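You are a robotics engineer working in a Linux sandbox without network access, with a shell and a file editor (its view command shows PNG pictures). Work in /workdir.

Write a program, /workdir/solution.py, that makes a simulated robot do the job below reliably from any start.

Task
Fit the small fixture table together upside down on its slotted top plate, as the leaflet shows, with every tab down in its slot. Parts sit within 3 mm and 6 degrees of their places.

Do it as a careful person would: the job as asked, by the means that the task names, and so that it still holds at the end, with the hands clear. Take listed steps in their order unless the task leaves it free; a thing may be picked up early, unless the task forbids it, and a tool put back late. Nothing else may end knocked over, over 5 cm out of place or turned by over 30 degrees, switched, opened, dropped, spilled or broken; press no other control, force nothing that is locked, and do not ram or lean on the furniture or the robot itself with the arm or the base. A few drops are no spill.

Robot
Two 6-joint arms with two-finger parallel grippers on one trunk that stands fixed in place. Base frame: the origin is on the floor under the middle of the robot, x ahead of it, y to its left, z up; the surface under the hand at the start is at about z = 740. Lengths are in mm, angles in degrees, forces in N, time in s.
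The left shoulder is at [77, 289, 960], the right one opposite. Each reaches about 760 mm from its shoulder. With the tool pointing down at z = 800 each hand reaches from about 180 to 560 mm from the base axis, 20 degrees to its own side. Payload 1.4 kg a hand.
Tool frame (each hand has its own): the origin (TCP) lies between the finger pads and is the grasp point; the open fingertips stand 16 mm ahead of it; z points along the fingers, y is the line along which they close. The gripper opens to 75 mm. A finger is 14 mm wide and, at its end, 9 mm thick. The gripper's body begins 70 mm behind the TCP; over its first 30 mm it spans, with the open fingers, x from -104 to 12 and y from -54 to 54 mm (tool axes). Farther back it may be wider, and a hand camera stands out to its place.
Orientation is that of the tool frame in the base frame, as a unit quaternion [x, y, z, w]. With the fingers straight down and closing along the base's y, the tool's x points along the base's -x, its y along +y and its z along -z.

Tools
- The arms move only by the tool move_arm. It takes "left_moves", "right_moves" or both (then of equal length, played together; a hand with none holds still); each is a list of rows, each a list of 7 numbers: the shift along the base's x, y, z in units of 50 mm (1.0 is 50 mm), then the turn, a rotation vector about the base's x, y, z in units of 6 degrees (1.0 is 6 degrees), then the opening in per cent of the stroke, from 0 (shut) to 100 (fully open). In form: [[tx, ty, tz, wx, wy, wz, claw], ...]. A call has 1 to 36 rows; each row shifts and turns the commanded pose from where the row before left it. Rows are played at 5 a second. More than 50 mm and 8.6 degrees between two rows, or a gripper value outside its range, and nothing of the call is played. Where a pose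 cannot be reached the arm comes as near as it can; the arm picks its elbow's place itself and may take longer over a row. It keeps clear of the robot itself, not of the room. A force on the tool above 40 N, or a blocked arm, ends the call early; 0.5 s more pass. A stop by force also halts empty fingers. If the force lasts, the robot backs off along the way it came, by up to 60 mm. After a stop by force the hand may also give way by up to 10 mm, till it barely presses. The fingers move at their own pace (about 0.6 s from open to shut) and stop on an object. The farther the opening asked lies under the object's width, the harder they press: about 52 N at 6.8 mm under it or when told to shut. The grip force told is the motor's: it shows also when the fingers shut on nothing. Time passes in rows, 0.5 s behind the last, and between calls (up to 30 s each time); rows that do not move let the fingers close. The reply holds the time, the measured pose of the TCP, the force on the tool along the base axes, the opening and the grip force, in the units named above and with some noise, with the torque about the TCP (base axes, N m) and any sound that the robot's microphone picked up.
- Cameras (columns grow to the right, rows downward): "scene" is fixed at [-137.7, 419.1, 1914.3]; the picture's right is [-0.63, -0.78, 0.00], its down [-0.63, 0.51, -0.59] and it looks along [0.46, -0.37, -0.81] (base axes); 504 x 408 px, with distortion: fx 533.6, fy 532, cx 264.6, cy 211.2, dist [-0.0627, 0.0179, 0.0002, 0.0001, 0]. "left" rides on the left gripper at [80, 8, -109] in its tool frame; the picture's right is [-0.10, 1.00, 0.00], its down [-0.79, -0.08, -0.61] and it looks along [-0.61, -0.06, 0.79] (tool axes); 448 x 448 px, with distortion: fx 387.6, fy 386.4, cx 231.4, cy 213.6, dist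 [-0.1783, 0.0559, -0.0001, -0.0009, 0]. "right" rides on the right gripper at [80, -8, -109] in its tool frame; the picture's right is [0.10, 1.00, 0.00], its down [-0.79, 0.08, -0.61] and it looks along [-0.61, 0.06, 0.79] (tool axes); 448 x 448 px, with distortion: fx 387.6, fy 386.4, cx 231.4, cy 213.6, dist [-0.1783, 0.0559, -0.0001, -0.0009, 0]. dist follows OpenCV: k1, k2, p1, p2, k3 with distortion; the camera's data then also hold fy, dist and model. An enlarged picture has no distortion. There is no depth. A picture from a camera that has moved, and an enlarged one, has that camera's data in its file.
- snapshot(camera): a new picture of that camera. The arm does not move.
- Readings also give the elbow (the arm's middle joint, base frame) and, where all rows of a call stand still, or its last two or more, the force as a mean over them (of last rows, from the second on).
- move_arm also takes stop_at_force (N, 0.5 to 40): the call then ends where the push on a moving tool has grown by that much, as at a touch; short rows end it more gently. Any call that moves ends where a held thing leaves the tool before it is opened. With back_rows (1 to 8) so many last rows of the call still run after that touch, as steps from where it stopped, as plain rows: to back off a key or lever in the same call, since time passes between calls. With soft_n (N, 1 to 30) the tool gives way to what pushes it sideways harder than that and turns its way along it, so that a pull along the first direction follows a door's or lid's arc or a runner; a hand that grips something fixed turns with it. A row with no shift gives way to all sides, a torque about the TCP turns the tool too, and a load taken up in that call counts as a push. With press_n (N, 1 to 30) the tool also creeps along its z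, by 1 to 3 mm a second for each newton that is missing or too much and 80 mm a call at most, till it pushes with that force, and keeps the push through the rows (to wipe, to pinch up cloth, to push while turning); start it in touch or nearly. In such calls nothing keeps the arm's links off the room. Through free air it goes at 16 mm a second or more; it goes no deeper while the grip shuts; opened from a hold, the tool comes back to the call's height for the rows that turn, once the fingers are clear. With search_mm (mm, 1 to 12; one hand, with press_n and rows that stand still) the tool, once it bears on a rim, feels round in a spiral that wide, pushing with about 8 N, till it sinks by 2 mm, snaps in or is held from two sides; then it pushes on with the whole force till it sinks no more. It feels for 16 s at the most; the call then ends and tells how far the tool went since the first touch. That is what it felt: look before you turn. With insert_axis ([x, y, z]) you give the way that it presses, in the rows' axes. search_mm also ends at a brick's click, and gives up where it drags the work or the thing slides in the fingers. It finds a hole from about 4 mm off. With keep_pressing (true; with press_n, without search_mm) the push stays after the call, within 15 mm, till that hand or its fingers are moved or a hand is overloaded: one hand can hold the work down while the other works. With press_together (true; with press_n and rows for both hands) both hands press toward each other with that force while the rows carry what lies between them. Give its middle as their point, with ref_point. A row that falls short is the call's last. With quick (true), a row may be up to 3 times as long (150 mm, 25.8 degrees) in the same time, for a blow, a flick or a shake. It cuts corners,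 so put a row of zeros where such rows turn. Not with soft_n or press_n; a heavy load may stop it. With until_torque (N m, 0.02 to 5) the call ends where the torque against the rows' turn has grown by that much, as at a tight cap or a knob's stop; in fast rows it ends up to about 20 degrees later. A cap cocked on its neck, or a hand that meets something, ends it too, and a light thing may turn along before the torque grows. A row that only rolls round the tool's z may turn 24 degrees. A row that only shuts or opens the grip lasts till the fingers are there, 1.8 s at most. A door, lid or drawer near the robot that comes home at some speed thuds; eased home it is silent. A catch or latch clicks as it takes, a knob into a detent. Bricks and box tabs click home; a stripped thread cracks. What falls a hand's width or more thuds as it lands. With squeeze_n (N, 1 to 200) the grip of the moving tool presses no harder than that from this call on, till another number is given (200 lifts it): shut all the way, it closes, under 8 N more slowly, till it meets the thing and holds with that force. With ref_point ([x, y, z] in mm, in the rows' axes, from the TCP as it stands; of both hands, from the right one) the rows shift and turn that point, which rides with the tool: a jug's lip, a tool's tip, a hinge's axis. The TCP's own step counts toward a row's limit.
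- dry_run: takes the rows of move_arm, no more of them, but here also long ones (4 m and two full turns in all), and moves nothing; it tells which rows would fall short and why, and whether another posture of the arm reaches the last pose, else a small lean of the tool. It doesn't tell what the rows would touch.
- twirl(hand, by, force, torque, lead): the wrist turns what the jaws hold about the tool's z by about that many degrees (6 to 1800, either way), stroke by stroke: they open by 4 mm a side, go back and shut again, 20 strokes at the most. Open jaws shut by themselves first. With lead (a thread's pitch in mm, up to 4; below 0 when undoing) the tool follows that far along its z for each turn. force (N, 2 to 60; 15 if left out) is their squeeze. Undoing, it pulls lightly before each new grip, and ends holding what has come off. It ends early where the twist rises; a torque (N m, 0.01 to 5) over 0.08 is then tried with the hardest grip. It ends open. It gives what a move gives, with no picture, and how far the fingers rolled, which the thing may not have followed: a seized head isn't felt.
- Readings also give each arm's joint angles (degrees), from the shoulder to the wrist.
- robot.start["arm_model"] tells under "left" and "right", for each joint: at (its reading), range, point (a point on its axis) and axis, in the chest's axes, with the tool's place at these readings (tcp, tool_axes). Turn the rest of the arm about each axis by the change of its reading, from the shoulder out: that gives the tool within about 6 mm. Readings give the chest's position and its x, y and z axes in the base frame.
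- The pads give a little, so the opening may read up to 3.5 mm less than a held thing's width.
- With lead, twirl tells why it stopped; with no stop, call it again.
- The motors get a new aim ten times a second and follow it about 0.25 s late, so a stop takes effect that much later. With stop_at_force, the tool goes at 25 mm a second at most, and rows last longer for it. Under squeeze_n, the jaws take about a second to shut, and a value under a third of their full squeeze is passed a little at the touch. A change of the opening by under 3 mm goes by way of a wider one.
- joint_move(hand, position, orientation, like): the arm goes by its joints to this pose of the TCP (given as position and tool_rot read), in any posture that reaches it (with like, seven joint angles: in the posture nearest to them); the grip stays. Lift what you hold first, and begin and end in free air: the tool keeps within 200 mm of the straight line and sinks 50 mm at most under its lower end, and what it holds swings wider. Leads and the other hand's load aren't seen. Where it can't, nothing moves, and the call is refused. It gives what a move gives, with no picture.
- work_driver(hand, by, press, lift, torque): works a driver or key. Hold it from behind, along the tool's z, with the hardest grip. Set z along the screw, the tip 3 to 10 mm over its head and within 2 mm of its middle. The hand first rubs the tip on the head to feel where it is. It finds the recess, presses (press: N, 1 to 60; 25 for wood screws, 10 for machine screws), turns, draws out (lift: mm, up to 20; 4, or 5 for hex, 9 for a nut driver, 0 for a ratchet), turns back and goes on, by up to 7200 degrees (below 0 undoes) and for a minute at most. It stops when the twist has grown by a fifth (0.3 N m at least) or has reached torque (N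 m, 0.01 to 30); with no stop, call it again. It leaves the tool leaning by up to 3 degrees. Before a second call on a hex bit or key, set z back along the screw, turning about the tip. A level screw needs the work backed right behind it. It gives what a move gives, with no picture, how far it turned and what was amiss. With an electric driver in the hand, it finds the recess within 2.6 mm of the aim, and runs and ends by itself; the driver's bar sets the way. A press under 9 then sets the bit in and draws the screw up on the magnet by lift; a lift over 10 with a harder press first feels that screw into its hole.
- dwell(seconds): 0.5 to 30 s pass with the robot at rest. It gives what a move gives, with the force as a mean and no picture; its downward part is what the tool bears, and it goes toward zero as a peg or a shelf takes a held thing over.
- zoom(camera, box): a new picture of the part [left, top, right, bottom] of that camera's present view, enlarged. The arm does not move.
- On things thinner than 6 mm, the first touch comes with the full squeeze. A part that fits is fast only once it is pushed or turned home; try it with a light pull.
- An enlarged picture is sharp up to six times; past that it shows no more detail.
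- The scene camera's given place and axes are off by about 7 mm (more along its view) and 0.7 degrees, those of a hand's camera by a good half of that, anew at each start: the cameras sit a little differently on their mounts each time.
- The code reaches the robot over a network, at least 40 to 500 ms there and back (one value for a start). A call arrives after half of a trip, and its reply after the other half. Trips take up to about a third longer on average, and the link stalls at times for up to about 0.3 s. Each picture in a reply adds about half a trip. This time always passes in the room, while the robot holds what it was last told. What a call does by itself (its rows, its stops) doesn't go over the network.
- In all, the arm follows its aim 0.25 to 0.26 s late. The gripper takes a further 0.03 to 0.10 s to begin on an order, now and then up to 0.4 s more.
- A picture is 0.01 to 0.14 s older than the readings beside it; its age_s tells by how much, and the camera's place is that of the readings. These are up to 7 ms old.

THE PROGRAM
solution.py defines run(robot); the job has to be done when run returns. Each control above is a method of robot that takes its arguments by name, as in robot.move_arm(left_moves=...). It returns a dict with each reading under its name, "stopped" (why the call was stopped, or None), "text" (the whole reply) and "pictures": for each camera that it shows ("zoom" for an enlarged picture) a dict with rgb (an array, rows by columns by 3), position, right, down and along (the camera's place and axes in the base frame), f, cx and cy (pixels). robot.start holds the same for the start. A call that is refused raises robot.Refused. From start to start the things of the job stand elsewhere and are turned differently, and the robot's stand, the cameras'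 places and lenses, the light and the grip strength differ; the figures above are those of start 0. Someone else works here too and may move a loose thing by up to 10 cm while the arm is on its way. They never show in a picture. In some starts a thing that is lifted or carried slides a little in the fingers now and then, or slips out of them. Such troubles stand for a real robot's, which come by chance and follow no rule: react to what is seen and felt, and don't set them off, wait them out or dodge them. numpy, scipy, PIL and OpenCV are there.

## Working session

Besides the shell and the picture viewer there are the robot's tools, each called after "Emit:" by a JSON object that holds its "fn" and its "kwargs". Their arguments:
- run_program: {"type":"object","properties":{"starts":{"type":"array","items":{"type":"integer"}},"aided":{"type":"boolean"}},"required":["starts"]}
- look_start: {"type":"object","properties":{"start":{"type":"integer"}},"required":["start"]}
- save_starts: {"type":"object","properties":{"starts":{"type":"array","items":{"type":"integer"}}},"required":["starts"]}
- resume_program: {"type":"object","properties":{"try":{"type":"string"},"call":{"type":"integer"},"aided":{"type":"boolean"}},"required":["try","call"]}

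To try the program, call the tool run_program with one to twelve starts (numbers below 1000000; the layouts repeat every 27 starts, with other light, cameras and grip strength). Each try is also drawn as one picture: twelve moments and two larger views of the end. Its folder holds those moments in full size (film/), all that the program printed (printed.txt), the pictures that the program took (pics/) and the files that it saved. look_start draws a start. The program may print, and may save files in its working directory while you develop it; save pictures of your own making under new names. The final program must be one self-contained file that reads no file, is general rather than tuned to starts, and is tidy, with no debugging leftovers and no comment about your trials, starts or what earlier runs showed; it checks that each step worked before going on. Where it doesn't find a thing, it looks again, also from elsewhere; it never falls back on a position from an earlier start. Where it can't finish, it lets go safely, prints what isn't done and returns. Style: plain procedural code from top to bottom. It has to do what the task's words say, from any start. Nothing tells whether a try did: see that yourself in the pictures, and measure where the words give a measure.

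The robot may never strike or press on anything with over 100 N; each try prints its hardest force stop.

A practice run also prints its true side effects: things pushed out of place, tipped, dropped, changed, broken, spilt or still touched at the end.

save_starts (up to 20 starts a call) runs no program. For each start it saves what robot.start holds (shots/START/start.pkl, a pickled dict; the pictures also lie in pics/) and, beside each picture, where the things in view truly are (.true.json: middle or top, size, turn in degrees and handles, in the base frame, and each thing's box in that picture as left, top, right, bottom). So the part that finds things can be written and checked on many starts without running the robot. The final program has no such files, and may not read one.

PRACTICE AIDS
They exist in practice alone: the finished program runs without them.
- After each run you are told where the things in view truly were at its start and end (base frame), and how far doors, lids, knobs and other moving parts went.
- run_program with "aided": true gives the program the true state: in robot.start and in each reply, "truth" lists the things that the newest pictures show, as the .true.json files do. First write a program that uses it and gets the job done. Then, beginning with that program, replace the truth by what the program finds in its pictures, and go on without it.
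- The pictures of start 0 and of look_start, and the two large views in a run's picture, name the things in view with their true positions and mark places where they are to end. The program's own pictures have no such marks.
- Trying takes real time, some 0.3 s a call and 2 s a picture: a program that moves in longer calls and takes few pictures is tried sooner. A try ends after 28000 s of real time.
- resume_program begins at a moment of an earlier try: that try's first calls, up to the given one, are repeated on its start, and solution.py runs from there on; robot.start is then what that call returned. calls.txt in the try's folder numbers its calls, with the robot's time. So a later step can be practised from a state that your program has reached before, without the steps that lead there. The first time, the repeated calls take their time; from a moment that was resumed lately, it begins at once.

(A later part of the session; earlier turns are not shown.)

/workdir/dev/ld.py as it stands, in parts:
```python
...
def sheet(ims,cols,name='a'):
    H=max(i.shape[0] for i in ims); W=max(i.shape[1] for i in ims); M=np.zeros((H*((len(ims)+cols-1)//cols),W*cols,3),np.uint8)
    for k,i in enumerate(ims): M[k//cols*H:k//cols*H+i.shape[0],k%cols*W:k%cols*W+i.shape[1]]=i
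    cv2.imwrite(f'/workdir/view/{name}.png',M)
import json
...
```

Emit:
{"fn": "run_program", "kwargs": {"starts": [266,267,268,269,270,271,272,273,274,275,276,277]}}

```text
start 266: the program ran to its end; ended at 813 s after 402 calls; force stops 0; side effects: none; picture: runs/061_start266/film.png
truly, at the start (base frame, mm): long rib middle [504.0, 257.0, 767.0], turned 0.0 degrees; long rib middle [504.0, 211.0, 767.0], turned 0.0 degrees; cross rib middle [544.0, -175.0, 767.0], turned 0.0 degrees; cross rib middle [544.0, -215.0, 767.0], turned 0.0 degrees; cross rib middle [544.0, -255.0, 767.0], turned 0.0 degrees; cross rib middle [544.0, -295.0, 767.0], turned 0.0 degrees; long apron middle [504.0, 349.0, 767.0], turned 0.0 degrees; long apron middle [504.0, 303.0, 767.0], turned 0.0 degrees; short apron middle [544.0, -335.0, 767.0], turned 0.0 degrees; short apron middle [544.0, -375.0, 767.0], turned 0.0 degrees; square leg middle [343.0, -113.0, 785.0], turned -91.0 degrees; square leg middle [395.0, -298.0, 785.0], turned 53.0 degrees; square leg middle [352.0, -200.0, 785.0], turned -138.0 degrees; square leg middle [327.0, -335.0, 785.0], turned 56.0 degrees; drive roll middle [409.0, -625.0, 746.0], turned -90.0 degrees; slotted top plate middle [489.0, 10.0, 743.0], turned -90.0 degrees
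truly, at the end (base frame, mm): long rib middle [450.0, 10.0, 761.0], turned -90.0 degrees; long rib middle [528.0, 10.0, 761.0], turned -90.0 degrees; cross rib middle [489.0, 88.0, 761.0], turned 0.0 degrees; cross rib middle [489.0, 36.0, 761.0], turned 0.0 degrees; cross rib middle [489.0, -16.0, 761.0], turned 0.0 degrees; cross rib middle [489.0, -69.0, 761.0], turned 0.0 degrees; long apron middle [565.0, 10.0, 761.0], turned -90.0 degrees; long apron middle [413.0, 10.0, 761.0], turned -90.0 degrees; short apron middle [489.0, -106.0, 761.0], turned 0.0 degrees; short apron middle [489.0, 126.0, 761.0], turned 0.0 degrees; square leg middle [431.0, 107.0, 791.0], turned 0.0 degrees; square leg middle [546.0, -88.0, 791.0], turned 0.0 degrees; square leg middle [547.0, 107.0, 791.0], turned -90.0 degrees; square leg middle [431.0, -88.0, 791.0], turned 90.0 degrees; drive roll middle [409.0, -625.0, 746.0], turned -90.0 degrees; drive roll middle [409.0, -705.0, 746.0], turned -90.0 degrees
The table is put together.

start 267: the program ran to its end; ended at 827 s after 406 calls; force stops 0; side effects: none; picture: runs/061_start267/film.png
truly, at the start (base frame, mm): long rib middle [454.0, 257.0, 767.0], turned 0.0 degrees; long rib middle [454.0, 211.0, 767.0], turned 0.0 degrees; cross rib middle [494.0, -175.0, 767.0], turned 0.0 degrees; cross rib middle [494.0, -215.0, 767.0], turned 0.0 degrees; cross rib middle [494.0, -255.0, 767.0], turned 0.0 degrees; cross rib middle [494.0, -295.0, 767.0], turned 0.0 degrees; long apron middle [454.0, 349.0, 767.0], turned 0.0 degrees; long apron middle [454.0, 303.0, 767.0], turned 0.0 degrees; short apron middle [494.0, -335.0, 767.0], turned 0.0 degrees; short apron middle [494.0, -375.0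, 767.0], turned 0.0 degrees; square leg middle [318.0, -164.0, 785.0], turned -112.0 degrees; square leg middle [285.0, -432.0, 785.0], turned 28.0 degrees; square leg middle [340.0, -317.0, 785.0], turned -161.0 degrees; square leg middle [390.0, -477.0, 785.0], turned -42.0 degrees; drive roll middle [359.0, -625.0, 746.0], turned -90.0 degrees; drive roll middle [359.0, -705.0, 746.0], turned -90.0 degrees
truly, at the end (base frame, mm): long rib middle [478.0, 10.0, 761.0], turned -90.0 degrees; long rib middle [400.0, 10.0, 761.0], turned -90.0 degrees; cross rib middle [439.0, -16.0, 761.0], turned 0.0 degrees; cross rib middle [439.0, 88.0, 761.0], turned 0.0 degrees; cross rib middle [439.0, -69.0, 761.0], turned 0.0 degrees; cross rib middle [439.0, 36.0, 761.0], turned 0.0 degrees; long apron middle [515.0, 10.0, 761.0], turned -90.0 degrees; long apron middle [363.0, 10.0, 761.0], turned -90.0 degrees; short apron middle [439.0, -106.0, 761.0], turned 0.0 degrees; short apron middle [439.0, 126.0, 761.0], turned 0.0 degrees; square leg middle [496.0, 107.0, 791.0], turned -90.0 degrees; square leg middle [496.0, -88.0, 791.0], turned 90.0 degrees; square leg middle [382.0, -88.0, 791.0], turned 180.0 degrees; square leg middle [382.0, 108.0, 791.0], turned 90.0 degrees; drive roll middle [359.0, -625.0, 746.0], turned -90.0 degrees; drive roll middle [359.0, -705.0, 746.0], turned -90.0 degrees
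The table is put together.

start 268: the program ran to its end; ended at 1349 s after 601 calls; force stops 0; side effects: none; picture: runs/061_start268/film.png
truly, at the start (base frame, mm): long rib middle [404.0, 307.0, 767.0], turned 0.0 degrees; long rib middle [404.0, 261.0, 767.0], turned 0.0 degrees; cross rib middle [444.0, -125.0, 767.0], turned 0.0 degrees; cross rib middle [444.0, -165.0, 767.0], turned 0.0 degrees; cross rib middle [444.0, -205.0, 767.0], turned 0.0 degrees; cross rib middle [444.0, -245.0, 767.0], turned 0.0 degrees; long apron middle [404.0, 399.0, 767.0], turned 0.0 degrees; long apron middle [404.0, 353.0, 767.0], turned 0.0 degrees; short apron middle [444.0, -285.0, 767.0], turned 0.0 degrees; short apron middle [444.0, -325.0, 767.0], turned 0.0 degrees; square leg middle [256.0, -339.0, 785.0], turned 34.0 degrees; square leg middle [224.0, 45.0, 785.0], turned -15.0 degrees; square leg middle [323.0, -115.0, 785.0], turned 132.0 degrees; square leg middle [231.0, -251.0, 785.0], turned -97.0 degrees; slotted top plate middle [389.0, 60.0, 743.0], turned -90.0 degrees; leaflet middle [725.0, -58.0, 873.0], turned -81.0 degrees
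truly, at the end (base frame, mm): long rib middle [350.0, 60.0, 761.0], turned -90.0 degrees; long rib middle [428.0, 60.0, 761.0], turned -90.0 degrees; cross rib middle [389.0, 86.0, 761.0], turned 0.0 degrees; cross rib middle [389.0, 34.0, 761.0], turned 0.0 degrees; cross rib middle [389.0, 139.0, 761.0], turned 0.0 degrees; cross rib middle [389.0, -19.0, 761.0], turned 0.0 degrees; long apron middle [465.0, 60.0, 761.0], turned -90.0 degrees; long apron middle [313.0, 60.0, 761.0], turned -90.0 degrees; short apron middle [389.0, 176.0, 761.0], turned 0.0 degrees; short apron middle [389.0, -56.0, 761.0], turned 0.0 degrees; square leg middle [446.0, -38.0, 791.0], turned 90.0 degrees; square leg middle [332.0, 157.0, 791.0], turned 0.0 degrees; square leg middle [447.0, 157.0, 791.0], turned -180.0 degrees; square leg middle [231.0, -251.0, 785.0], turned -97.0 degrees; drive roll middle [309.0, -575.0, 746.0], turned -90.0 degrees; pressure arm middle [396.0, -600.0, 754.0], turned -86.0 degrees
836 s: no way was found to bring a leg to its seat
909 s: no way was found to bring a leg to its seat
990 s: no way was found to bring a leg to its seat
1071 s: no way was found to bring a leg to its seat
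1152 s: no way was found to bring a leg to its seat
1232 s: no way was found to bring a leg to its seat
1310 s: no way was found to bring a leg to its seat
Not fitted: leg

start 269: the program ran to its end; ended at 1338 s after 527 calls; force stops 0; side effects: none; picture: runs/061_start269/film.png
truly, at the start (base frame, mm): long rib middle [504.0, 357.0, 767.0], turned 0.0 degrees; long rib middle [504.0, 311.0, 767.0], turned 0.0 degrees; cross rib middle [544.0, -75.0, 767.0], turned 0.0 degrees; cross rib middle [544.0, -115.0, 767.0], turned 0.0 degrees; cross rib middle [544.0, -155.0, 767.0], turned 0.0 degrees; cross rib middle [544.0, -195.0, 767.0], turned 0.0 degrees; long apron middle [504.0, 449.0, 767.0], turned 0.0 degrees; long apron middle [504.0, 403.0, 767.0], turned 0.0 degrees; short apron middle [544.0, -235.0, 767.0], turned 0.0 degrees; short apron middle [544.0, -275.0, 767.0], turned 0.0 degrees; square leg middle [342.0, -119.0, 785.0], turned 176.0 degrees; square leg middle [340.0, 31.0, 785.0], turned 24.0 degrees; square leg middle [418.0, -265.0, 785.0], turned 4.0 degrees; square leg middle [413.0, -176.0, 785.0], turned -110.0 degrees; drive roll middle [409.0, -525.0, 746.0], turned -90.0 degrees; drive roll middle [409.0, -605.0, 746.0], turned -90.0 degrees
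truly, at the end (base frame, mm): long rib middle [450.0, 110.0, 761.0], turned -90.0 degrees; long rib middle [528.0, 110.0, 761.0], turned -90.0 degrees; cross rib middle [489.0, 189.0, 761.0], turned 0.0 degrees; cross rib middle [489.0, 31.0, 761.0], turned 0.0 degrees; cross rib middle [489.0, 84.0, 761.0], turned 0.0 degrees; cross rib middle [489.0, 136.0, 761.0], turned 0.0 degrees; long apron middle [413.0, 110.0, 761.0], turned -90.0 degrees; long apron middle [565.0, 110.0, 761.0], turned -90.0 degrees; short apron middle [489.0, -6.0, 761.0], turned 0.0 degrees; short apron middle [489.0, 226.0, 761.0], turned 0.0 degrees; square leg middle [432.0, 207.0, 791.0], turned -90.0 degrees; square leg middle [547.0, 207.0, 791.0], turned 90.0 degrees; square leg middle [431.0, 12.0, 791.0], turned 0.0 degrees; square leg middle [546.0, 12.0, 791.0], turned 0.0 degrees; drive roll middle [409.0, -525.0, 746.0], turned -90.0 degrees; drive roll middle [409.0, -605.0, 746.0], turned -90.0 degrees
844 s: the right arm was stopped: stopped in row 9 (right hand): the held thing left the tool; the commanded pose is now the measured one
The table is put together.

start 270: the program ran to its end; ended at 1199 s after 506 calls; force stops 0; side effects: none; picture: runs/061_start270/film.png
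truly, at the start (base frame, mm): long rib middle [504.0, 257.0, 767.0], turned 0.0 degrees; long rib middle [504.0, 211.0, 767.0], turned 0.0 degrees; cross rib middle [544.0, -175.0, 767.0], turned 0.0 degrees; cross rib middle [544.0, -215.0, 767.0], turned 0.0 degrees; cross rib middle [544.0, -255.0, 767.0], turned 0.0 degrees; cross rib middle [544.0, -295.0, 767.0], turned 0.0 degrees; long apron middle [504.0, 349.0, 767.0], turned 0.0 degrees; long apron middle [504.0, 303.0, 767.0], turned 0.0 degrees; short apron middle [544.0, -335.0, 767.0], turned 0.0 degrees; short apron middle [544.0, -375.0, 767.0], turned 0.0 degrees; square leg middle [456.0, -459.0, 785.0], turned -9.0 degrees; square leg middle [593.0, -492.0, 785.0], turned 80.0 degrees; square leg middle [372.0, -153.0, 785.0], turned 42.0 degrees; square leg middle [423.0, -282.0, 785.0], turned -150.0 degrees; drive roll middle [409.0, -625.0, 746.0], turned -90.0 degrees; drive roll middle [409.0, -705.0, 746.0], turned -90.0 degrees
truly, at the end (base frame, mm): long rib middle [528.0, 11.0, 761.0], turned -90.0 degrees; long rib middle [450.0, 10.0, 761.0], turned -90.0 degrees; cross rib middle [489.0, 37.0, 761.0], turned 0.0 degrees; cross rib middle [489.0, 89.0, 761.0], turned 0.0 degrees; cross rib middle [489.0, -68.0, 761.0], turned 0.0 degrees; cross rib middle [489.0, -16.0, 761.0], turned 0.0 degrees; long apron middle [565.0, 11.0, 761.0], turned -90.0 degrees; long apron middle [413.0, 10.0, 761.0], turned -90.0 degrees; short apron middle [489.0, -106.0, 761.0], turned 0.0 degrees; short apron middle [489.0, 127.0, 761.0], turned 0.0 degrees; square leg middle [431.0, 107.0, 791.0], turned 90.0 degrees; square leg middle [546.0, -87.0, 791.0], turned 90.0 degrees; square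 leg middle [547.0, 108.0, 791.0], turned 90.0 degrees; square leg middle [431.0, -88.0, 791.0], turned -180.0 degrees; drive roll middle [409.0, -625.0, 746.0], turned -90.0 degrees; drive roll middle [409.0, -705.0, 746.0], turned -90.0 degrees
1128 s: the right arm was stopped: stopped in row 10 (right hand): the held thing left the tool; the commanded pose is now the measured one
The table is put together.

start 271: the program ran to its end; ended at 1704 s after 784 calls; force stops 0; side effects: none; picture: runs/061_start271/film.png
truly, at the start (base frame, mm): long rib middle [454.0, 407.0, 767.0], turned 0.0 degrees; long rib middle [454.0, 361.0, 767.0], turned 0.0 degrees; cross rib middle [494.0, -25.0, 767.0], turned 0.0 degrees; cross rib middle [494.0, -65.0, 767.0], turned 0.0 degrees; cross rib middle [494.0, -105.0, 767.0], turned 0.0 degrees; cross rib middle [494.0, -145.0, 767.0], turned 0.0 degrees; long apron middle [454.0, 499.0, 767.0], turned 0.0 degrees; long apron middle [454.0, 453.0, 767.0], turned 0.0 degrees; short apron middle [494.0, -185.0, 767.0], turned 0.0 degrees; short apron middle [494.0, -225.0, 767.0], turned 0.0 degrees; square leg middle [313.0, 68.0, 785.0], turned -120.0 degrees; square leg middle [371.0, -157.0, 785.0], turned 38.0 degrees; square leg middle [333.0, -47.0, 785.0], turned 112.0 degrees; square leg middle [283.0, -262.0, 785.0], turned -108.0 degrees; drive roll middle [359.0, -475.0, 746.0], turned -90.0 degrees; slotted top plate middle [439.0, 160.0, 743.0], turned -90.0 degrees
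truly, at the end (base frame, mm): long rib middle [478.0, 160.0, 761.0], turned -90.0 degrees; long rib middle [400.0, 160.0, 761.0], turned -90.0 degrees; cross rib middle [439.0, 186.0, 761.0], turned 0.0 degrees; cross rib middle [439.0, 239.0, 761.0], turned 0.0 degrees; cross rib middle [439.0, 81.0, 761.0], turned 0.0 degrees; cross rib middle [439.0, 134.0, 761.0], turned 0.0 degrees; long apron middle [363.0, 160.0, 761.0], turned -90.0 degrees; long apron middle [515.0, 160.0, 761.0], turned -90.0 degrees; short apron middle [439.0, 276.0, 761.0], turned 0.0 degrees; short apron middle [439.0, 44.0, 761.0], turned 0.0 degrees; square leg middle [497.0, 257.0, 791.0], turned -90.0 degrees; square leg middle [496.0, 62.0, 791.0], turned 0.0 degrees; square leg middle [382.0, 257.0, 791.0], turned -180.0 degrees; square leg middle [382.0, 62.0, 791.0], turned 0.0 degrees; drive roll middle [359.0, -475.0, 746.0], turned -90.0 degrees; drive roll middle [359.0, -555.0, 746.0], turned -90.0 degrees
508 s: the left arm was stopped: stopped in row 11 (left hand): the held thing left the tool; the commanded pose is now the measured one
518 s: a cross rib is not where it was
846 s: a cross rib is not where it was
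1050 s: a cross rib is not seen in the other hand
1593 s: the right arm was stopped: stopped in row 10 (right hand): the held thing left the tool; the commanded pose is now the measured one
The table is put together.

start 272: the program ran to its end; ended at 885 s after 404 calls; force stops 0; side effects: none; picture: runs/061_start272/film.png
truly, at the start (base frame, mm): long rib middle [404.0, 307.0, 767.0], turned 0.0 degrees; long rib middle [404.0, 261.0, 767.0], turned 0.0 degrees; cross rib middle [444.0, -125.0, 767.0], turned 0.0 degrees; cross rib middle [444.0, -165.0, 767.0], turned 0.0 degrees; cross rib middle [444.0, -205.0, 767.0], turned 0.0 degrees; cross rib middle [444.0, -245.0, 767.0], turned 0.0 degrees; long apron middle [404.0, 399.0, 767.0], turned 0.0 degrees; long apron middle [404.0, 353.0, 767.0], turned 0.0 degrees; short apron middle [444.0, -285.0, 767.0], turned 0.0 degrees; short apron middle [444.0, -325.0, 767.0], turned 0.0 degrees; square leg middle [350.0, -407.0, 785.0], turned -42.0 degrees; square leg middle [296.0, -135.0, 785.0], turned -79.0 degrees; square leg middle [243.0, -203.0, 785.0], turned -157.0 degrees; square leg middle [320.0, -349.0, 785.0], turned 165.0 degrees; drive roll middle [309.0, -575.0, 746.0], turned -90.0 degrees; pressure arm middle [396.0, -600.0, 754.0], turned -86.0 degrees
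truly, at the end (base frame, mm): long rib middle [351.0, 60.0, 761.0], turned -90.0 degrees; long rib middle [428.0, 60.0, 761.0], turned -90.0 degrees; cross rib middle [389.0, 86.0, 761.0], turned 0.0 degrees; cross rib middle [389.0, -18.0, 761.0], turned 0.0 degrees; cross rib middle [389.0, 139.0, 761.0], turned 0.0 degrees; cross rib middle [389.0, 34.0, 761.0], turned 0.0 degrees; long apron middle [465.0, 60.0, 761.0], turned -90.0 degrees; long apron middle [313.0, 60.0, 761.0], turned -90.0 degrees; short apron middle [389.0, 176.0, 761.0], turned 0.0 degrees; short apron middle [389.0, -56.0, 761.0], turned 0.0 degrees; square leg middle [331.0, -38.0, 791.0], turned 0.0 degrees; square leg middle [446.0, 157.0, 791.0], turned 0.0 degrees; square leg middle [332.0, 157.0, 791.0], turned -90.0 degrees; square leg middle [446.0, -38.0, 791.0], turned 90.0 degrees; drive roll middle [309.0, -575.0, 746.0], turned -90.0 degrees; pressure arm middle [396.0, -600.0, 754.0], turned -86.0 degrees
The table is put together.

start 273: the program ran to its end; ended at 1376 s after 670 calls; force stops 0; side effects: none; picture: runs/061_start273/film.png
truly, at the start (base frame, mm): long rib middle [454.0, 357.0, 767.0], turned 0.0 degrees; long rib middle [454.0, 311.0, 767.0], turned 0.0 degrees; cross rib middle [494.0, -75.0, 767.0], turned 0.0 degrees; cross rib middle [494.0, -115.0, 767.0], turned 0.0 degrees; cross rib middle [494.0, -155.0, 767.0], turned 0.0 degrees; cross rib middle [494.0, -195.0, 767.0], turned 0.0 degrees; long apron middle [454.0, 449.0, 767.0], turned 0.0 degrees; long apron middle [454.0, 403.0, 767.0], turned 0.0 degrees; short apron middle [494.0, -235.0, 767.0], turned 0.0 degrees; short apron middle [494.0, -275.0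, 767.0], turned 0.0 degrees; square leg middle [369.0, -117.0, 785.0], turned 4.0 degrees; square leg middle [307.0, 100.0, 785.0], turned -69.0 degrees; square leg middle [289.0, 41.0, 785.0], turned -137.0 degrees; square leg middle [368.0, -62.0, 785.0], turned 28.0 degrees; drive roll middle [359.0, -525.0, 746.0], turned -90.0 degrees; drive roll middle [359.0, -605.0, 746.0], turned -90.0 degrees
truly, at the end (base frame, mm): long rib middle [400.0, 110.0, 761.0], turned -90.0 degrees; long rib middle [478.0, 110.0, 761.0], turned -90.0 degrees; cross rib middle [439.0, 189.0, 761.0], turned 0.0 degrees; cross rib middle [439.0, 32.0, 761.0], turned 0.0 degrees; cross rib middle [439.0, 136.0, 761.0], turned 0.0 degrees; cross rib middle [439.0, 84.0, 761.0], turned 0.0 degrees; long apron middle [363.0, 110.0, 761.0], turned -90.0 degrees; long apron middle [515.0, 110.0, 761.0], turned -90.0 degrees; short apron middle [439.0, 226.0, 761.0], turned 0.0 degrees; short apron middle [439.0, -6.0, 761.0], turned 0.0 degrees; square leg middle [381.0, 207.0, 791.0], turned 90.0 degrees; square leg middle [497.0, 12.0, 791.0], turned -90.0 degrees; square leg middle [496.0, 207.0, 791.0], turned -90.0 degrees; square leg middle [381.0, 12.0, 791.0], turned -180.0 degrees; drive roll middle [359.0, -525.0, 746.0], turned -90.0 degrees; drive roll middle [359.0, -605.0, 746.0], turned -90.0 degrees
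937 s: the right arm was stopped: stopped in row 24 (right hand): the held thing left the tool; the commanded pose is now the measured one
948 s: a leg is not where it was
1177 s: a leg is not where it was
The table is put together.

start 274: the program ran to its end; ended at 1170 s after 540 calls; force stops 0; side effects: none; picture: runs/061_start274/film.png
truly, at the start (base frame, mm): long rib middle [454.0, 307.0, 767.0], turned 0.0 degrees; long rib middle [454.0, 261.0, 767.0], turned 0.0 degrees; cross rib middle [494.0, -125.0, 767.0], turned 0.0 degrees; cross rib middle [494.0, -165.0, 767.0], turned 0.0 degrees; cross rib middle [494.0, -205.0, 767.0], turned 0.0 degrees; cross rib middle [494.0, -245.0, 767.0], turned 0.0 degrees; long apron middle [454.0, 399.0, 767.0], turned 0.0 degrees; long apron middle [454.0, 353.0, 767.0], turned 0.0 degrees; short apron middle [494.0, -285.0, 767.0], turned 0.0 degrees; short apron middle [494.0, -325.0, 767.0], turned 0.0 degrees; square leg middle [336.0, -451.0, 785.0], turned 77.0 degrees; square leg middle [522.0, -424.0, 785.0], turned -1.0 degrees; square leg middle [292.0, -62.0, 785.0], turned 145.0 degrees; square leg middle [292.0, -125.0, 785.0], turned -166.0 degrees; drive roll middle [359.0, -575.0, 746.0], turned -90.0 degrees; slotted top plate middle [439.0, 60.0, 743.0], turned -90.0 degrees
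truly, at the end (base frame, mm): long rib middle [478.0, 60.0, 761.0], turned -90.0 degrees; long rib middle [401.0, 60.0, 761.0], turned -90.0 degrees; cross rib middle [439.0, 86.0, 761.0], turned 0.0 degrees; cross rib middle [439.0, -19.0, 761.0], turned 0.0 degrees; cross rib middle [439.0, 138.0, 761.0], turned 0.0 degrees; cross rib middle [439.0, 34.0, 761.0], turned 0.0 degrees; long apron middle [363.0, 60.0, 761.0], turned 90.0 degrees; long apron middle [515.0, 60.0, 761.0], turned -90.0 degrees; short apron middle [439.0, -56.0, 761.0], turned 0.0 degrees; short apron middle [439.0, 176.0, 761.0], turned 0.0 degrees; square leg middle [381.0, -38.0, 791.0], turned 90.0 degrees; square leg middle [496.0, -38.0, 791.0], turned 0.0 degrees; square leg middle [381.0, 157.0, 791.0], turned 180.0 degrees; square leg middle [497.0, 157.0, 791.0], turned -90.0 degrees; drive roll middle [359.0, -575.0, 746.0], turned -90.0 degrees; drive roll middle [359.0, -655.0, 746.0], turned -90.0 degrees
501 s: the left arm was stopped: stopped in row 12 (left hand): the held thing left the tool; the commanded pose is now the measured one
510 s: a long apron is not where it was
547 s: the fingers closed on no fallen long apron
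594 s: the fingers closed on no fallen long apron
The table is put together.

start 275: the program ran to its end; ended at 1979 s after 916 calls; force stops 0; side effects: ft leg1 is still touched; picture: runs/061_start275/film.png
truly, at the start (base frame, mm): long rib middle [404.0, 357.0, 767.0], turned 0.0 degrees; long rib middle [404.0, 311.0, 767.0], turned 0.0 degrees; cross rib middle [444.0, -75.0, 767.0], turned 0.0 degrees; cross rib middle [444.0, -115.0, 767.0], turned 0.0 degrees; cross rib middle [444.0, -155.0, 767.0], turned 0.0 degrees; cross rib middle [444.0, -195.0, 767.0], turned 0.0 degrees; long apron middle [404.0, 449.0, 767.0], turned 0.0 degrees; long apron middle [404.0, 403.0, 767.0], turned 0.0 degrees; short apron middle [444.0, -235.0, 767.0], turned 0.0 degrees; short apron middle [444.0, -275.0, 767.0], turned 0.0 degrees; square leg middle [245.0, -306.0, 785.0], turned 52.0 degrees; square leg middle [552.0, 99.0, 785.0], turned -91.0 degrees; square leg middle [360.0, -425.0, 785.0], turned 119.0 degrees; square leg middle [239.0, -73.0, 785.0], turned 59.0 degrees; slotted top plate middle [389.0, 110.0, 743.0], turned -90.0 degrees; drive roll middle [309.0, -525.0, 746.0], turned -90.0 degrees
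truly, at the end (base frame, mm): long rib middle [428.0, 110.0, 761.0], turned -90.0 degrees; long rib middle [350.0, 110.0, 761.0], turned -90.0 degrees; cross rib middle [389.0, 189.0, 761.0], turned 0.0 degrees; cross rib middle [389.0, 84.0, 761.0], turned 0.0 degrees; cross rib middle [389.0, 31.0, 761.0], turned 0.0 degrees; cross rib middle [389.0, 136.0, 761.0], turned 0.0 degrees; long apron middle [313.0, 110.0, 761.0], turned -90.0 degrees; long apron middle [465.0, 110.0, 761.0], turned -90.0 degrees; short apron middle [389.0, 226.0, 761.0], turned 0.0 degrees; short apron middle [389.0, -6.0, 761.0], turned 0.0 degrees; square leg middle [245.0, -306.0, 785.0], turned 52.0 degrees; square leg middle [255.0, 494.0, 933.0], turned -46.0 degrees; square leg middle [360.0, -425.0, 785.0], turned 119.0 degrees; square leg middle [239.0, -73.0, 785.0], turned 59.0 degrees; drive roll middle [309.0, -525.0, 746.0], turned -90.0 degrees; pressure arm middle [396.0, -550.0, 754.0], turned -86.0 degrees
758 s: the left arm was stopped: stopped in row 11 (left hand): the held thing left the tool; the commanded pose is now the measured one
771 s: a leg is not where it was
1001 s: the left arm can't get a view of a leg
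1290 s: a leg is not where it was
1506 s: a fallen leg can't be made out
1738 s: a fallen leg can't be made out
1968 s: a fallen leg can't be made out
Not fitted: leg, leg, leg, leg

start 276: the program ran to its end; ended at 4090 s after 1705 calls; force stops 0; side effects: none; picture: runs/061_start276/film.png
truly, at the start (base frame, mm): long rib middle [454.0, 357.0, 767.0], turned 0.0 degrees; long rib middle [454.0, 311.0, 767.0], turned 0.0 degrees; cross rib middle [494.0, -75.0, 767.0], turned 0.0 degrees; cross rib middle [494.0, -115.0, 767.0], turned 0.0 degrees; cross rib middle [494.0, -155.0, 767.0], turned 0.0 degrees; cross rib middle [494.0, -195.0, 767.0], turned 0.0 degrees; long apron middle [454.0, 449.0, 767.0], turned 0.0 degrees; long apron middle [454.0, 403.0, 767.0], turned 0.0 degrees; short apron middle [494.0, -235.0, 767.0], turned 0.0 degrees; short apron middle [494.0, -275.0, 767.0], turned 0.0 degrees; square leg middle [603.0, 67.0, 785.0], turned 166.0 degrees; square leg middle [390.0, -341.0, 785.0], turned 38.0 degrees; square leg middle [283.0, -17.0, 785.0], turned -58.0 degrees; square leg middle [305.0, -330.0, 785.0], turned -169.0 degrees; drive roll middle [359.0, -525.0, 746.0], turned -90.0 degrees; pressure arm middle [446.0, -550.0, 754.0], turned -86.0 degrees
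truly, at the end (base frame, mm): long rib middle [402.0, 110.0, 761.0], turned -90.0 degrees; long rib middle [479.0, 110.0, 761.0], turned -90.0 degrees; cross rib middle [441.0, 188.0, 761.0], turned -1.0 degrees; cross rib middle [441.0, 136.0, 761.0], turned -1.0 degrees; cross rib middle [440.0, 31.0, 761.0], turned -1.0 degrees; cross rib middle [441.0, 84.0, 761.0], turned -1.0 degrees; long apron middle [520.0, 109.0, 762.0], turned -91.0 degrees; long apron middle [347.0, 111.0, 747.0], turned -88.0 degrees; short apron middle [442.0, 226.0, 761.0], turned -1.0 degrees; short apron middle [440.0, -6.0, 761.0], turned -1.0 degrees; square leg middle [450.0, 207.0, 786.0], turned 180.0 degrees; square leg middle [380.0, 207.0, 791.0], turned -91.0 degrees; square leg middle [508.0, 206.0, 793.0], turned -1.0 degrees; square leg middle [497.0, 12.0, 791.0], turned 179.0 degrees; drive roll middle [359.0, -525.0, 746.0], turned -90.0 degrees; drive roll middle [359.0, -605.0, 746.0], turned -90.0 degrees
949 s: a cross rib does not go into its seat
1152 s: the left arm was stopped: stopped in row 10 (left hand): the held thing left the tool; the commanded pose is now the measured one
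1718 s: a leg is not where it was
2382 s: a leg does not go into its seat
2617 s: the fingers closed on no fallen leg
2979 s: the fingers closed on no fallen leg
3236 s: the fingers closed on no fallen leg
3463 s: the fingers closed on no fallen leg
3695 s: the fingers closed on no fallen leg
4080 s: a leg is not where it was
Not fitted: leg, leg

start 277: the program ran to its end; ended at 931 s after 461 calls; force stops 0; side effects: none; picture: runs/061_start277/film.png
truly, at the start (base frame, mm): long rib middle [504.0, 257.0, 767.0], turned 0.0 degrees; long rib middle [504.0, 211.0, 767.0], turned 0.0 degrees; cross rib middle [544.0, -175.0, 767.0], turned 0.0 degrees; cross rib middle [544.0, -215.0, 767.0], turned 0.0 degrees; cross rib middle [544.0, -255.0, 767.0], turned 0.0 degrees; cross rib middle [544.0, -295.0, 767.0], turned 0.0 degrees; long apron middle [504.0, 349.0, 767.0], turned 0.0 degrees; long apron middle [504.0, 303.0, 767.0], turned 0.0 degrees; short apron middle [544.0, -335.0, 767.0], turned 0.0 degrees; short apron middle [544.0, -375.0, 767.0], turned 0.0 degrees; square leg middle [612.0, -55.0, 785.0], turned -148.0 degrees; square leg middle [400.0, -402.0, 785.0], turned 91.0 degrees; square leg middle [412.0, -296.0, 785.0], turned -82.0 degrees; square leg middle [383.0, -237.0, 785.0], turned 76.0 degrees; slotted top plate middle [489.0, 10.0, 743.0], turned -90.0 degrees; drive roll middle [409.0, -625.0, 746.0], turned -90.0 degrees
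truly, at the end (base frame, mm): long rib middle [451.0, 10.0, 761.0], turned -90.0 degrees; long rib middle [528.0, 10.0, 761.0], turned -90.0 degrees; cross rib middle [489.0, 88.0, 761.0], turned 0.0 degrees; cross rib middle [489.0, 36.0, 761.0], turned 0.0 degrees; cross rib middle [489.0, -69.0, 761.0], turned 0.0 degrees; cross rib middle [489.0, -16.0, 761.0], turned 0.0 degrees; long apron middle [413.0, 10.0, 761.0], turned -90.0 degrees; long apron middle [565.0, 10.0, 761.0], turned -90.0 degrees; short apron middle [489.0, -106.0, 761.0], turned 0.0 degrees; short apron middle [489.0, 126.0, 761.0], turned 0.0 degrees; square leg middle [547.0, 107.0, 791.0], turned -90.0 degrees; square leg middle [546.0, -88.0, 791.0], turned 90.0 degrees; square leg middle [432.0, 108.0, 791.0], turned 0.0 degrees; square leg middle [431.0, -88.0, 791.0], turned 0.0 degrees; drive roll middle [409.0, -625.0, 746.0], turned -90.0 degrees; drive roll middle [409.0, -705.0, 746.0], turned -90.0 degrees
370 s: the right arm was stopped: stopped in row 10 (right hand): the held thing left the tool; the commanded pose is now the measured one
The table is put together.
```

```bash
cd /workdir; ls runs/061_start275 runs/061_start275/film | head -40; ls runs/061_start275/pics | wc -l; grep -n "left the tool" runs/061_start27[56]/calls.txt | cut -c1-200; sed -n '1,3p' runs/061_start275/calls.txt | cut -c1-300
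```

```text
runs/061_start275:
calls.txt
film
film.png
pics
printed.txt
solution.py

runs/061_start275/film:
00_0s.png
01_43s.png
02_118s.png
03_197s.png
04_318s.png
05_445s.png
06_682s.png
07_962s.png
08_1210s.png
09_1433s.png
10_1765s.png
11_1979s.png
708
1 2.4 s move_arm
2 5.5 s move_arm
3 5.8 s snapshot
```

View /workdir/runs/061_start275/film.png

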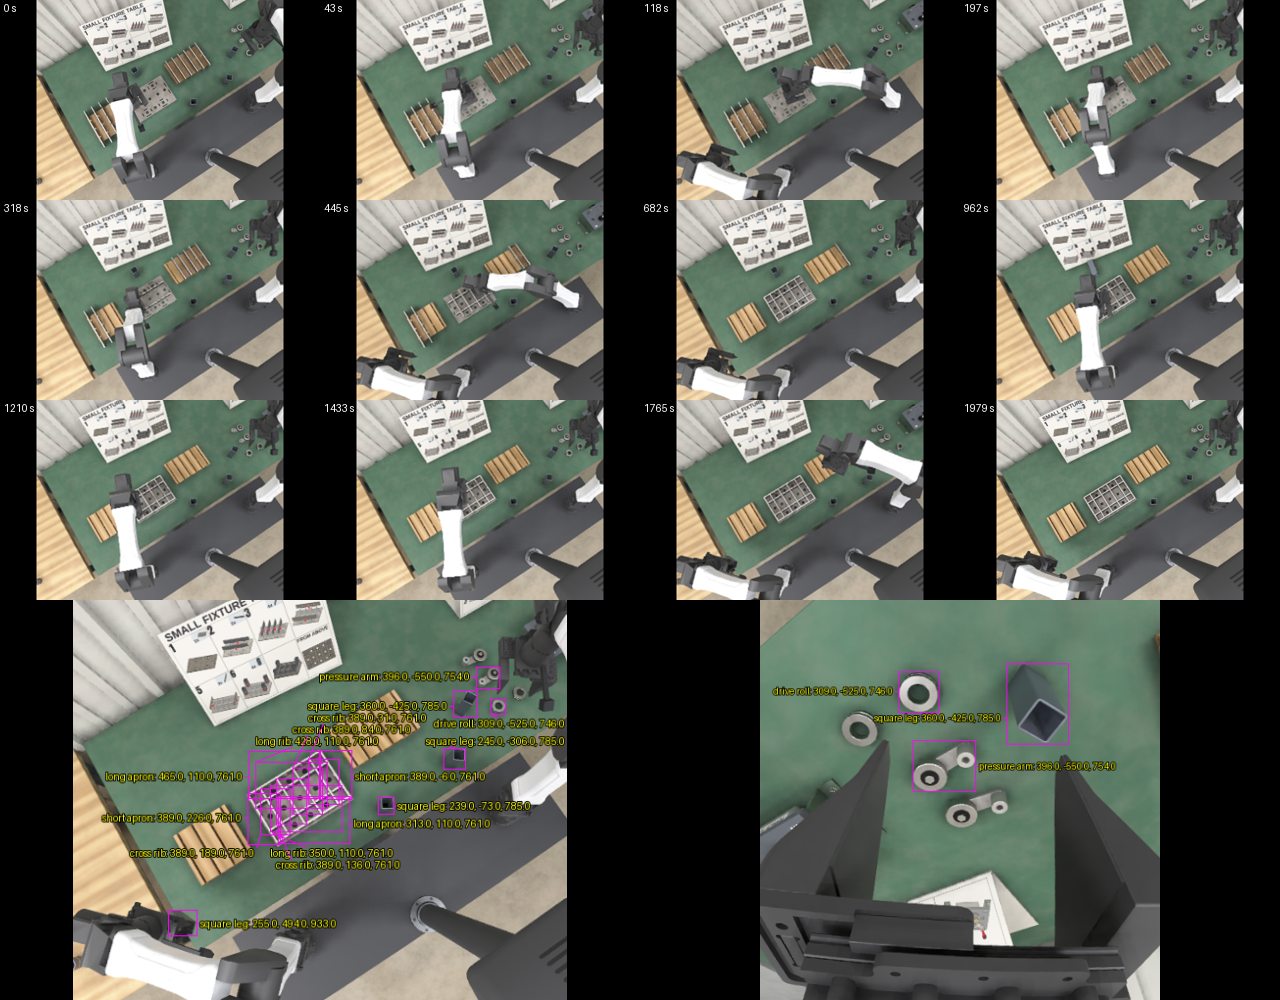

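View /workdir/runs/061_start276/film.png

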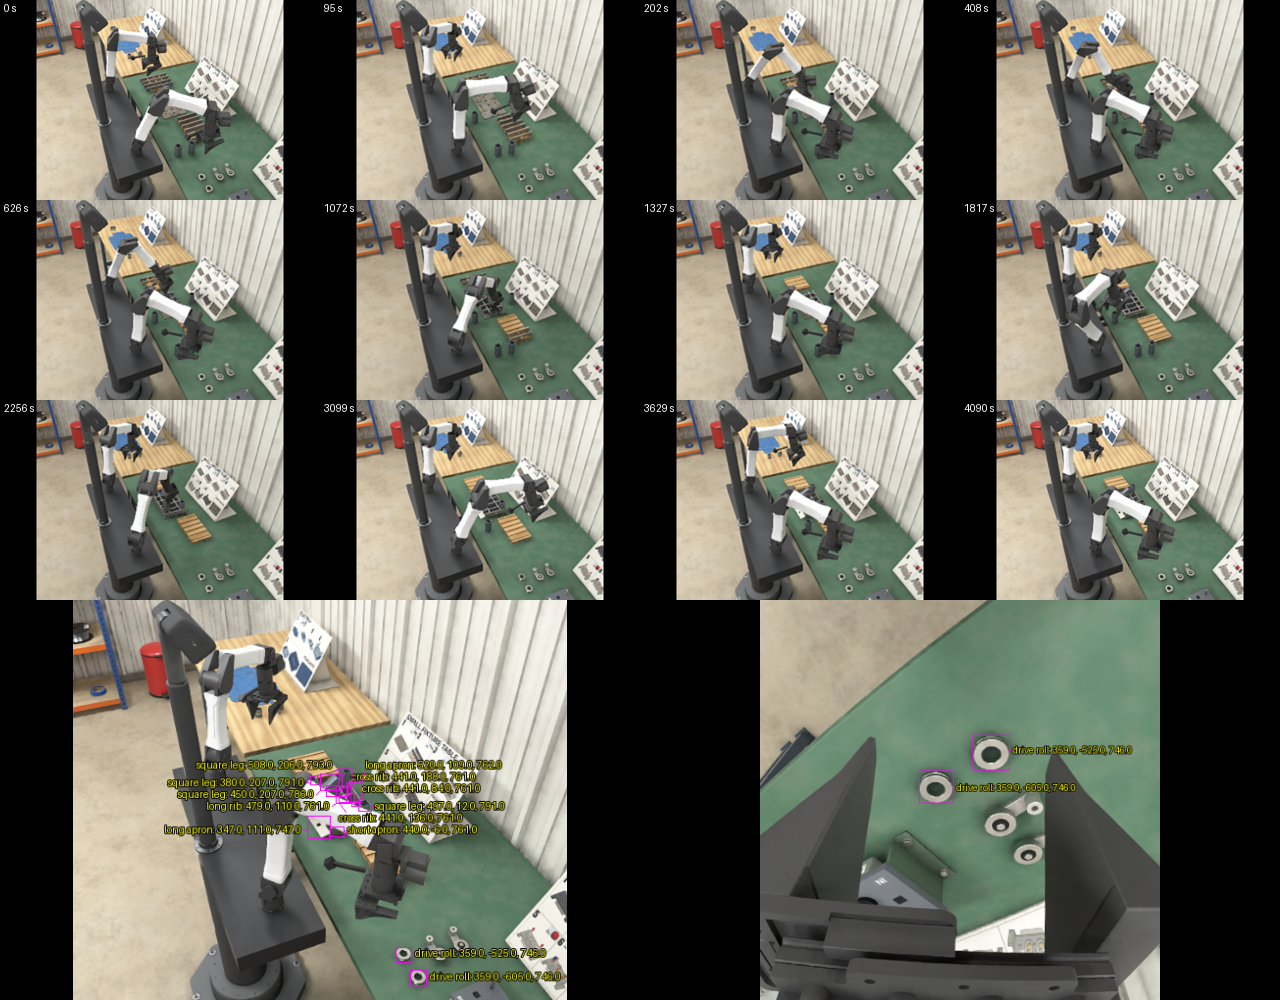

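Emit:
{"fn": "save_starts", "kwargs": {"starts": [268,275,276]}}

```text
shots/268: start.pkl, pics/000_scene.true.json, pics/000_right.true.json, pics/000_left.true.json
shots/275: start.pkl, pics/000_scene.true.json, pics/000_right.true.json, pics/000_left.true.json
shots/276: start.pkl, pics/000_scene.true.json, pics/000_right.true.json, pics/000_left.true.json
```

```bash
cd /workdir; cat > dev/pv.py <<'EOF'
import glob,json,cv2,numpy as np,sys,re
def pics(run):
    fs=sorted(glob.glob(f'/workdir/runs/{run}/pics/*.png'),key=lambda f:int(f.split('/')[-1].split('_')[0]))
    calls=[l.split() for l in open(f'/workdir/runs/{run}/calls.txt')]
    snaps=[(int(c[0]),float(c[1])) for c in calls if c[3]=='snapshot']
    fs=[f for f in fs if not f.split('/')[-1].startswith('000_')]
    return fs,snaps
def view(run,t0,t1,cols=4,s=0.8,every=1,name='a',times=None):
    fs,snaps=pics(run); ims=[]
    assert len(fs)==len(snaps),(len(fs),len(snaps))
    sel=[(f,c,t) for f,(c,t) in zip(fs,snaps) if t0<=t<=t1][::every]
    if times: sel=[min(sel,key=lambda x:abs(x[2]-t)) for t in times]
    for f,c,t in sel:
        im=cv2.resize(cv2.imread(f),None,fx=s,fy=s,interpolation=cv2.INTER_AREA if s<1 else cv2.INTER_CUBIC); cv2.putText(im,'%d %.0fs %s'%(c,t,f.split('/')[-1][:-4]),(3,14),0,0.45,(0,255,255),1); ims.append(im)
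    H,W=ims[0].shape[:2]; M=np.zeros((H*((len(ims)+cols-1)//cols),W*cols,3),np.uint8)
    for k,i in enumerate(ims): M[k//cols*H:k//cols*H+H,k%cols*W:k%cols*W+W]=i
    cv2.imwrite(f'/workdir/view/{name}.png',M); print(len(ims))
EOF
ls runs/061_start275/pics | head -8; awk '$2>735 && $2<790' runs/061_start275/calls.txt | cut -c1-100 | tr '\n' ';'; python3 -c "
exec(open('dev/pv.py').read())
view('061_start275',735,800,4,0.8)"
```

```text
000_left.json
000_left.png
000_right.json
000_right.png
000_scene.json
000_scene.png
004_left.json
004_left.png
342 740.4 s move_arm;343 745.7 s move_arm;344 746.0 s snapshot;345 748.8 s move_arm;346 749.1 s snapshot;347 751.5 s move_arm;348 752.5 s move_arm;349 754.1 s move_arm;350 754.3 s snapshot;351 757.7 s move_arm;352 759.0 s move_arm;353 760.1 s move_arm;354 763.6 s move_arm;355 767.4 s move_arm;356 767.6 s snapshot;357 770.6 s move_arm;358 770.9 s snapshot;359 772.6 s move_arm;360 775.5 s move_arm;361 780.0 s move_arm;362 780.2 s snapshot;363 782.4 s move_arm;364 782.7 s snapshot;365 784.9 s move_arm;366 785.2 s snapshot;367 787.4 s move_arm;368 787.7 s snapshot;13
```

View /workdir/view/a.png

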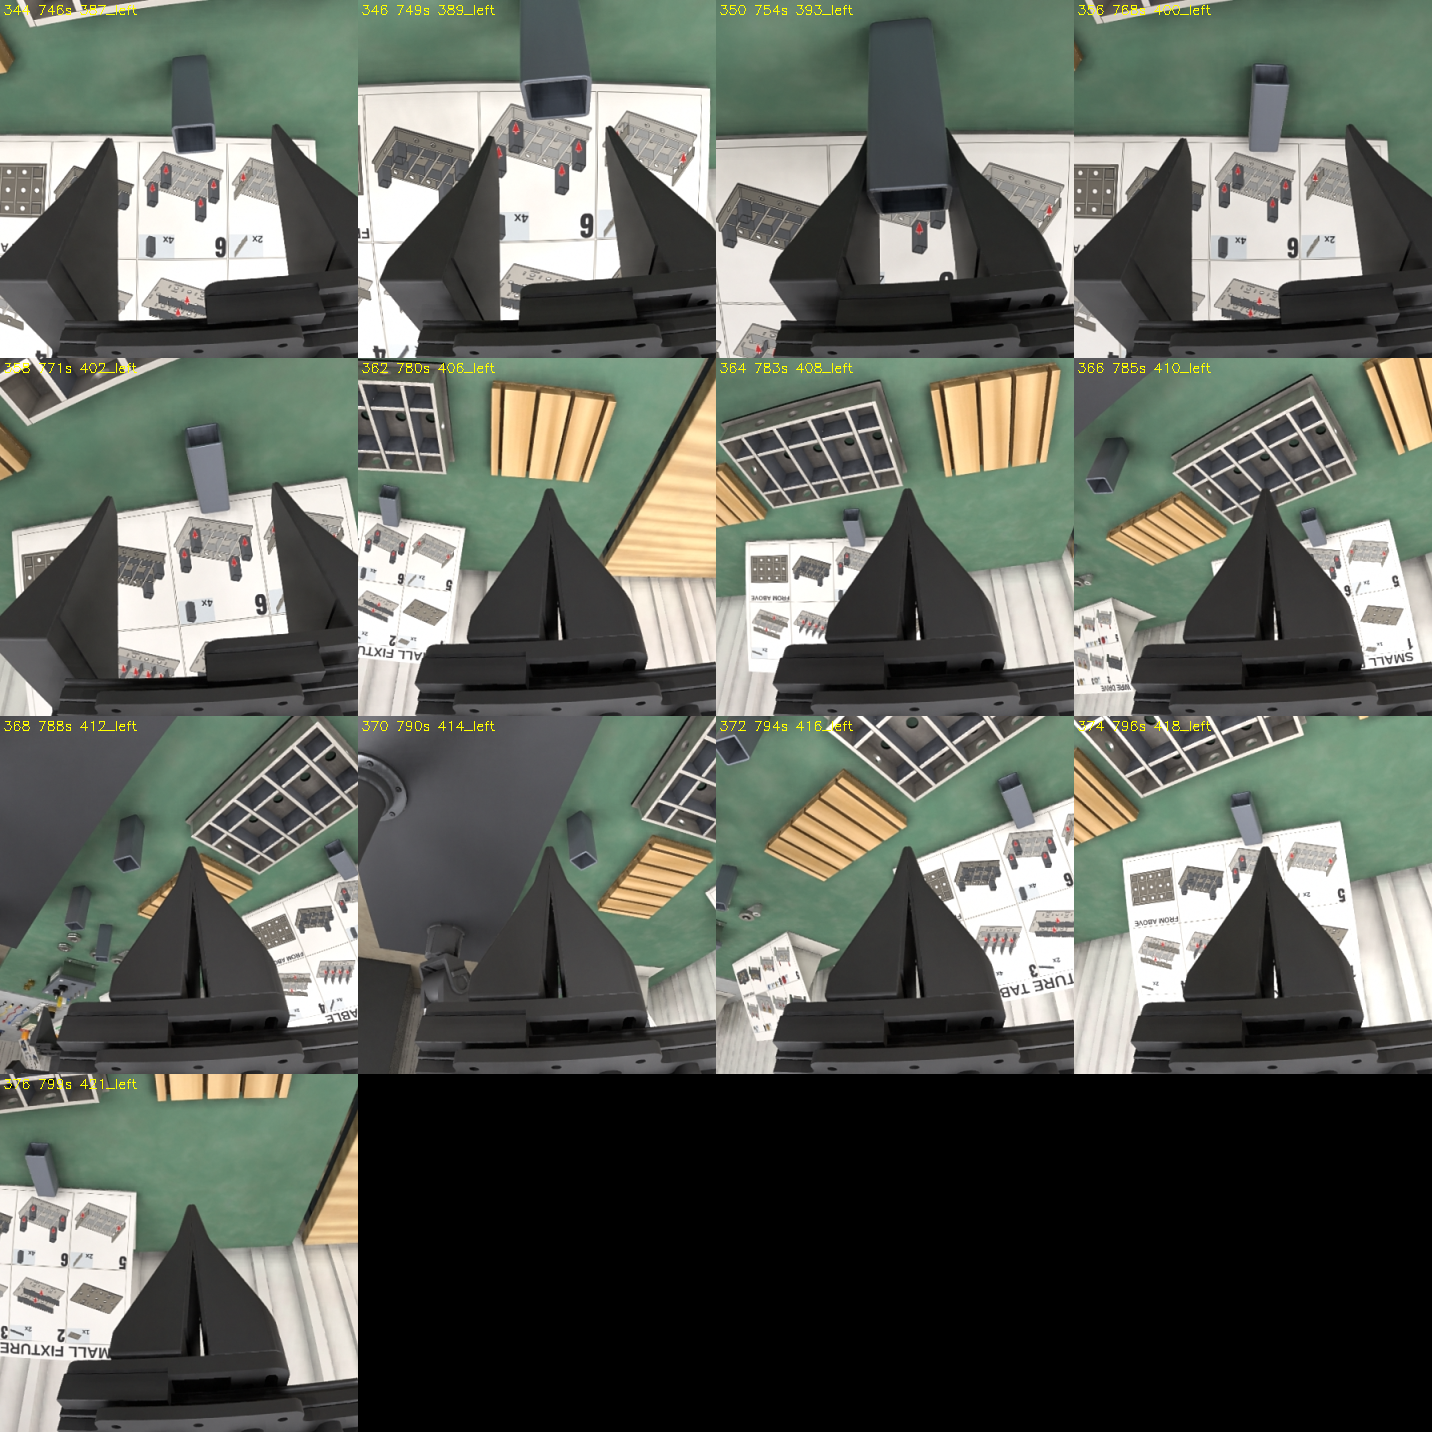

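```bash
cd /workdir; awk '$2>925 && $2<1030' runs/061_start275/calls.txt | cut -c1-100 | sed 's/move_arm/m/;s/snapshot/S/;s/ s / /' | tr '\n' ';'; python3 -c "
exec(open('dev/pv.py').read())
view('061_start275',925,1025,4,0.7)"
```

```text
451 926.0 m;452 926.2 S;453 929.0 m;454 929.2 S;455 961.7 m;456 962.0 S;457 967.9 m;458 968.1 S;459 979.7 m;460 982.1 m;461 985.2 m;462 986.7 m;463 988.2 m;464 989.8 m;465 991.0 m;466 992.1 m;467 994.5 m;468 997.3 m;469 1000.7 m;470 1000.9 S;471 1004.9 m;472 1008.0 m;473 1013.1 m;474 1013.4 S;475 1015.6 m;476 1015.9 S;477 1018.1 m;478 1018.3 S;479 1020.6 m;480 1020.8 S;481 1023.2 m;482 1023.5 S;483 1026.8 m;484 1027.0 S;485 1029.2 m;486 1029.5 S;10
```

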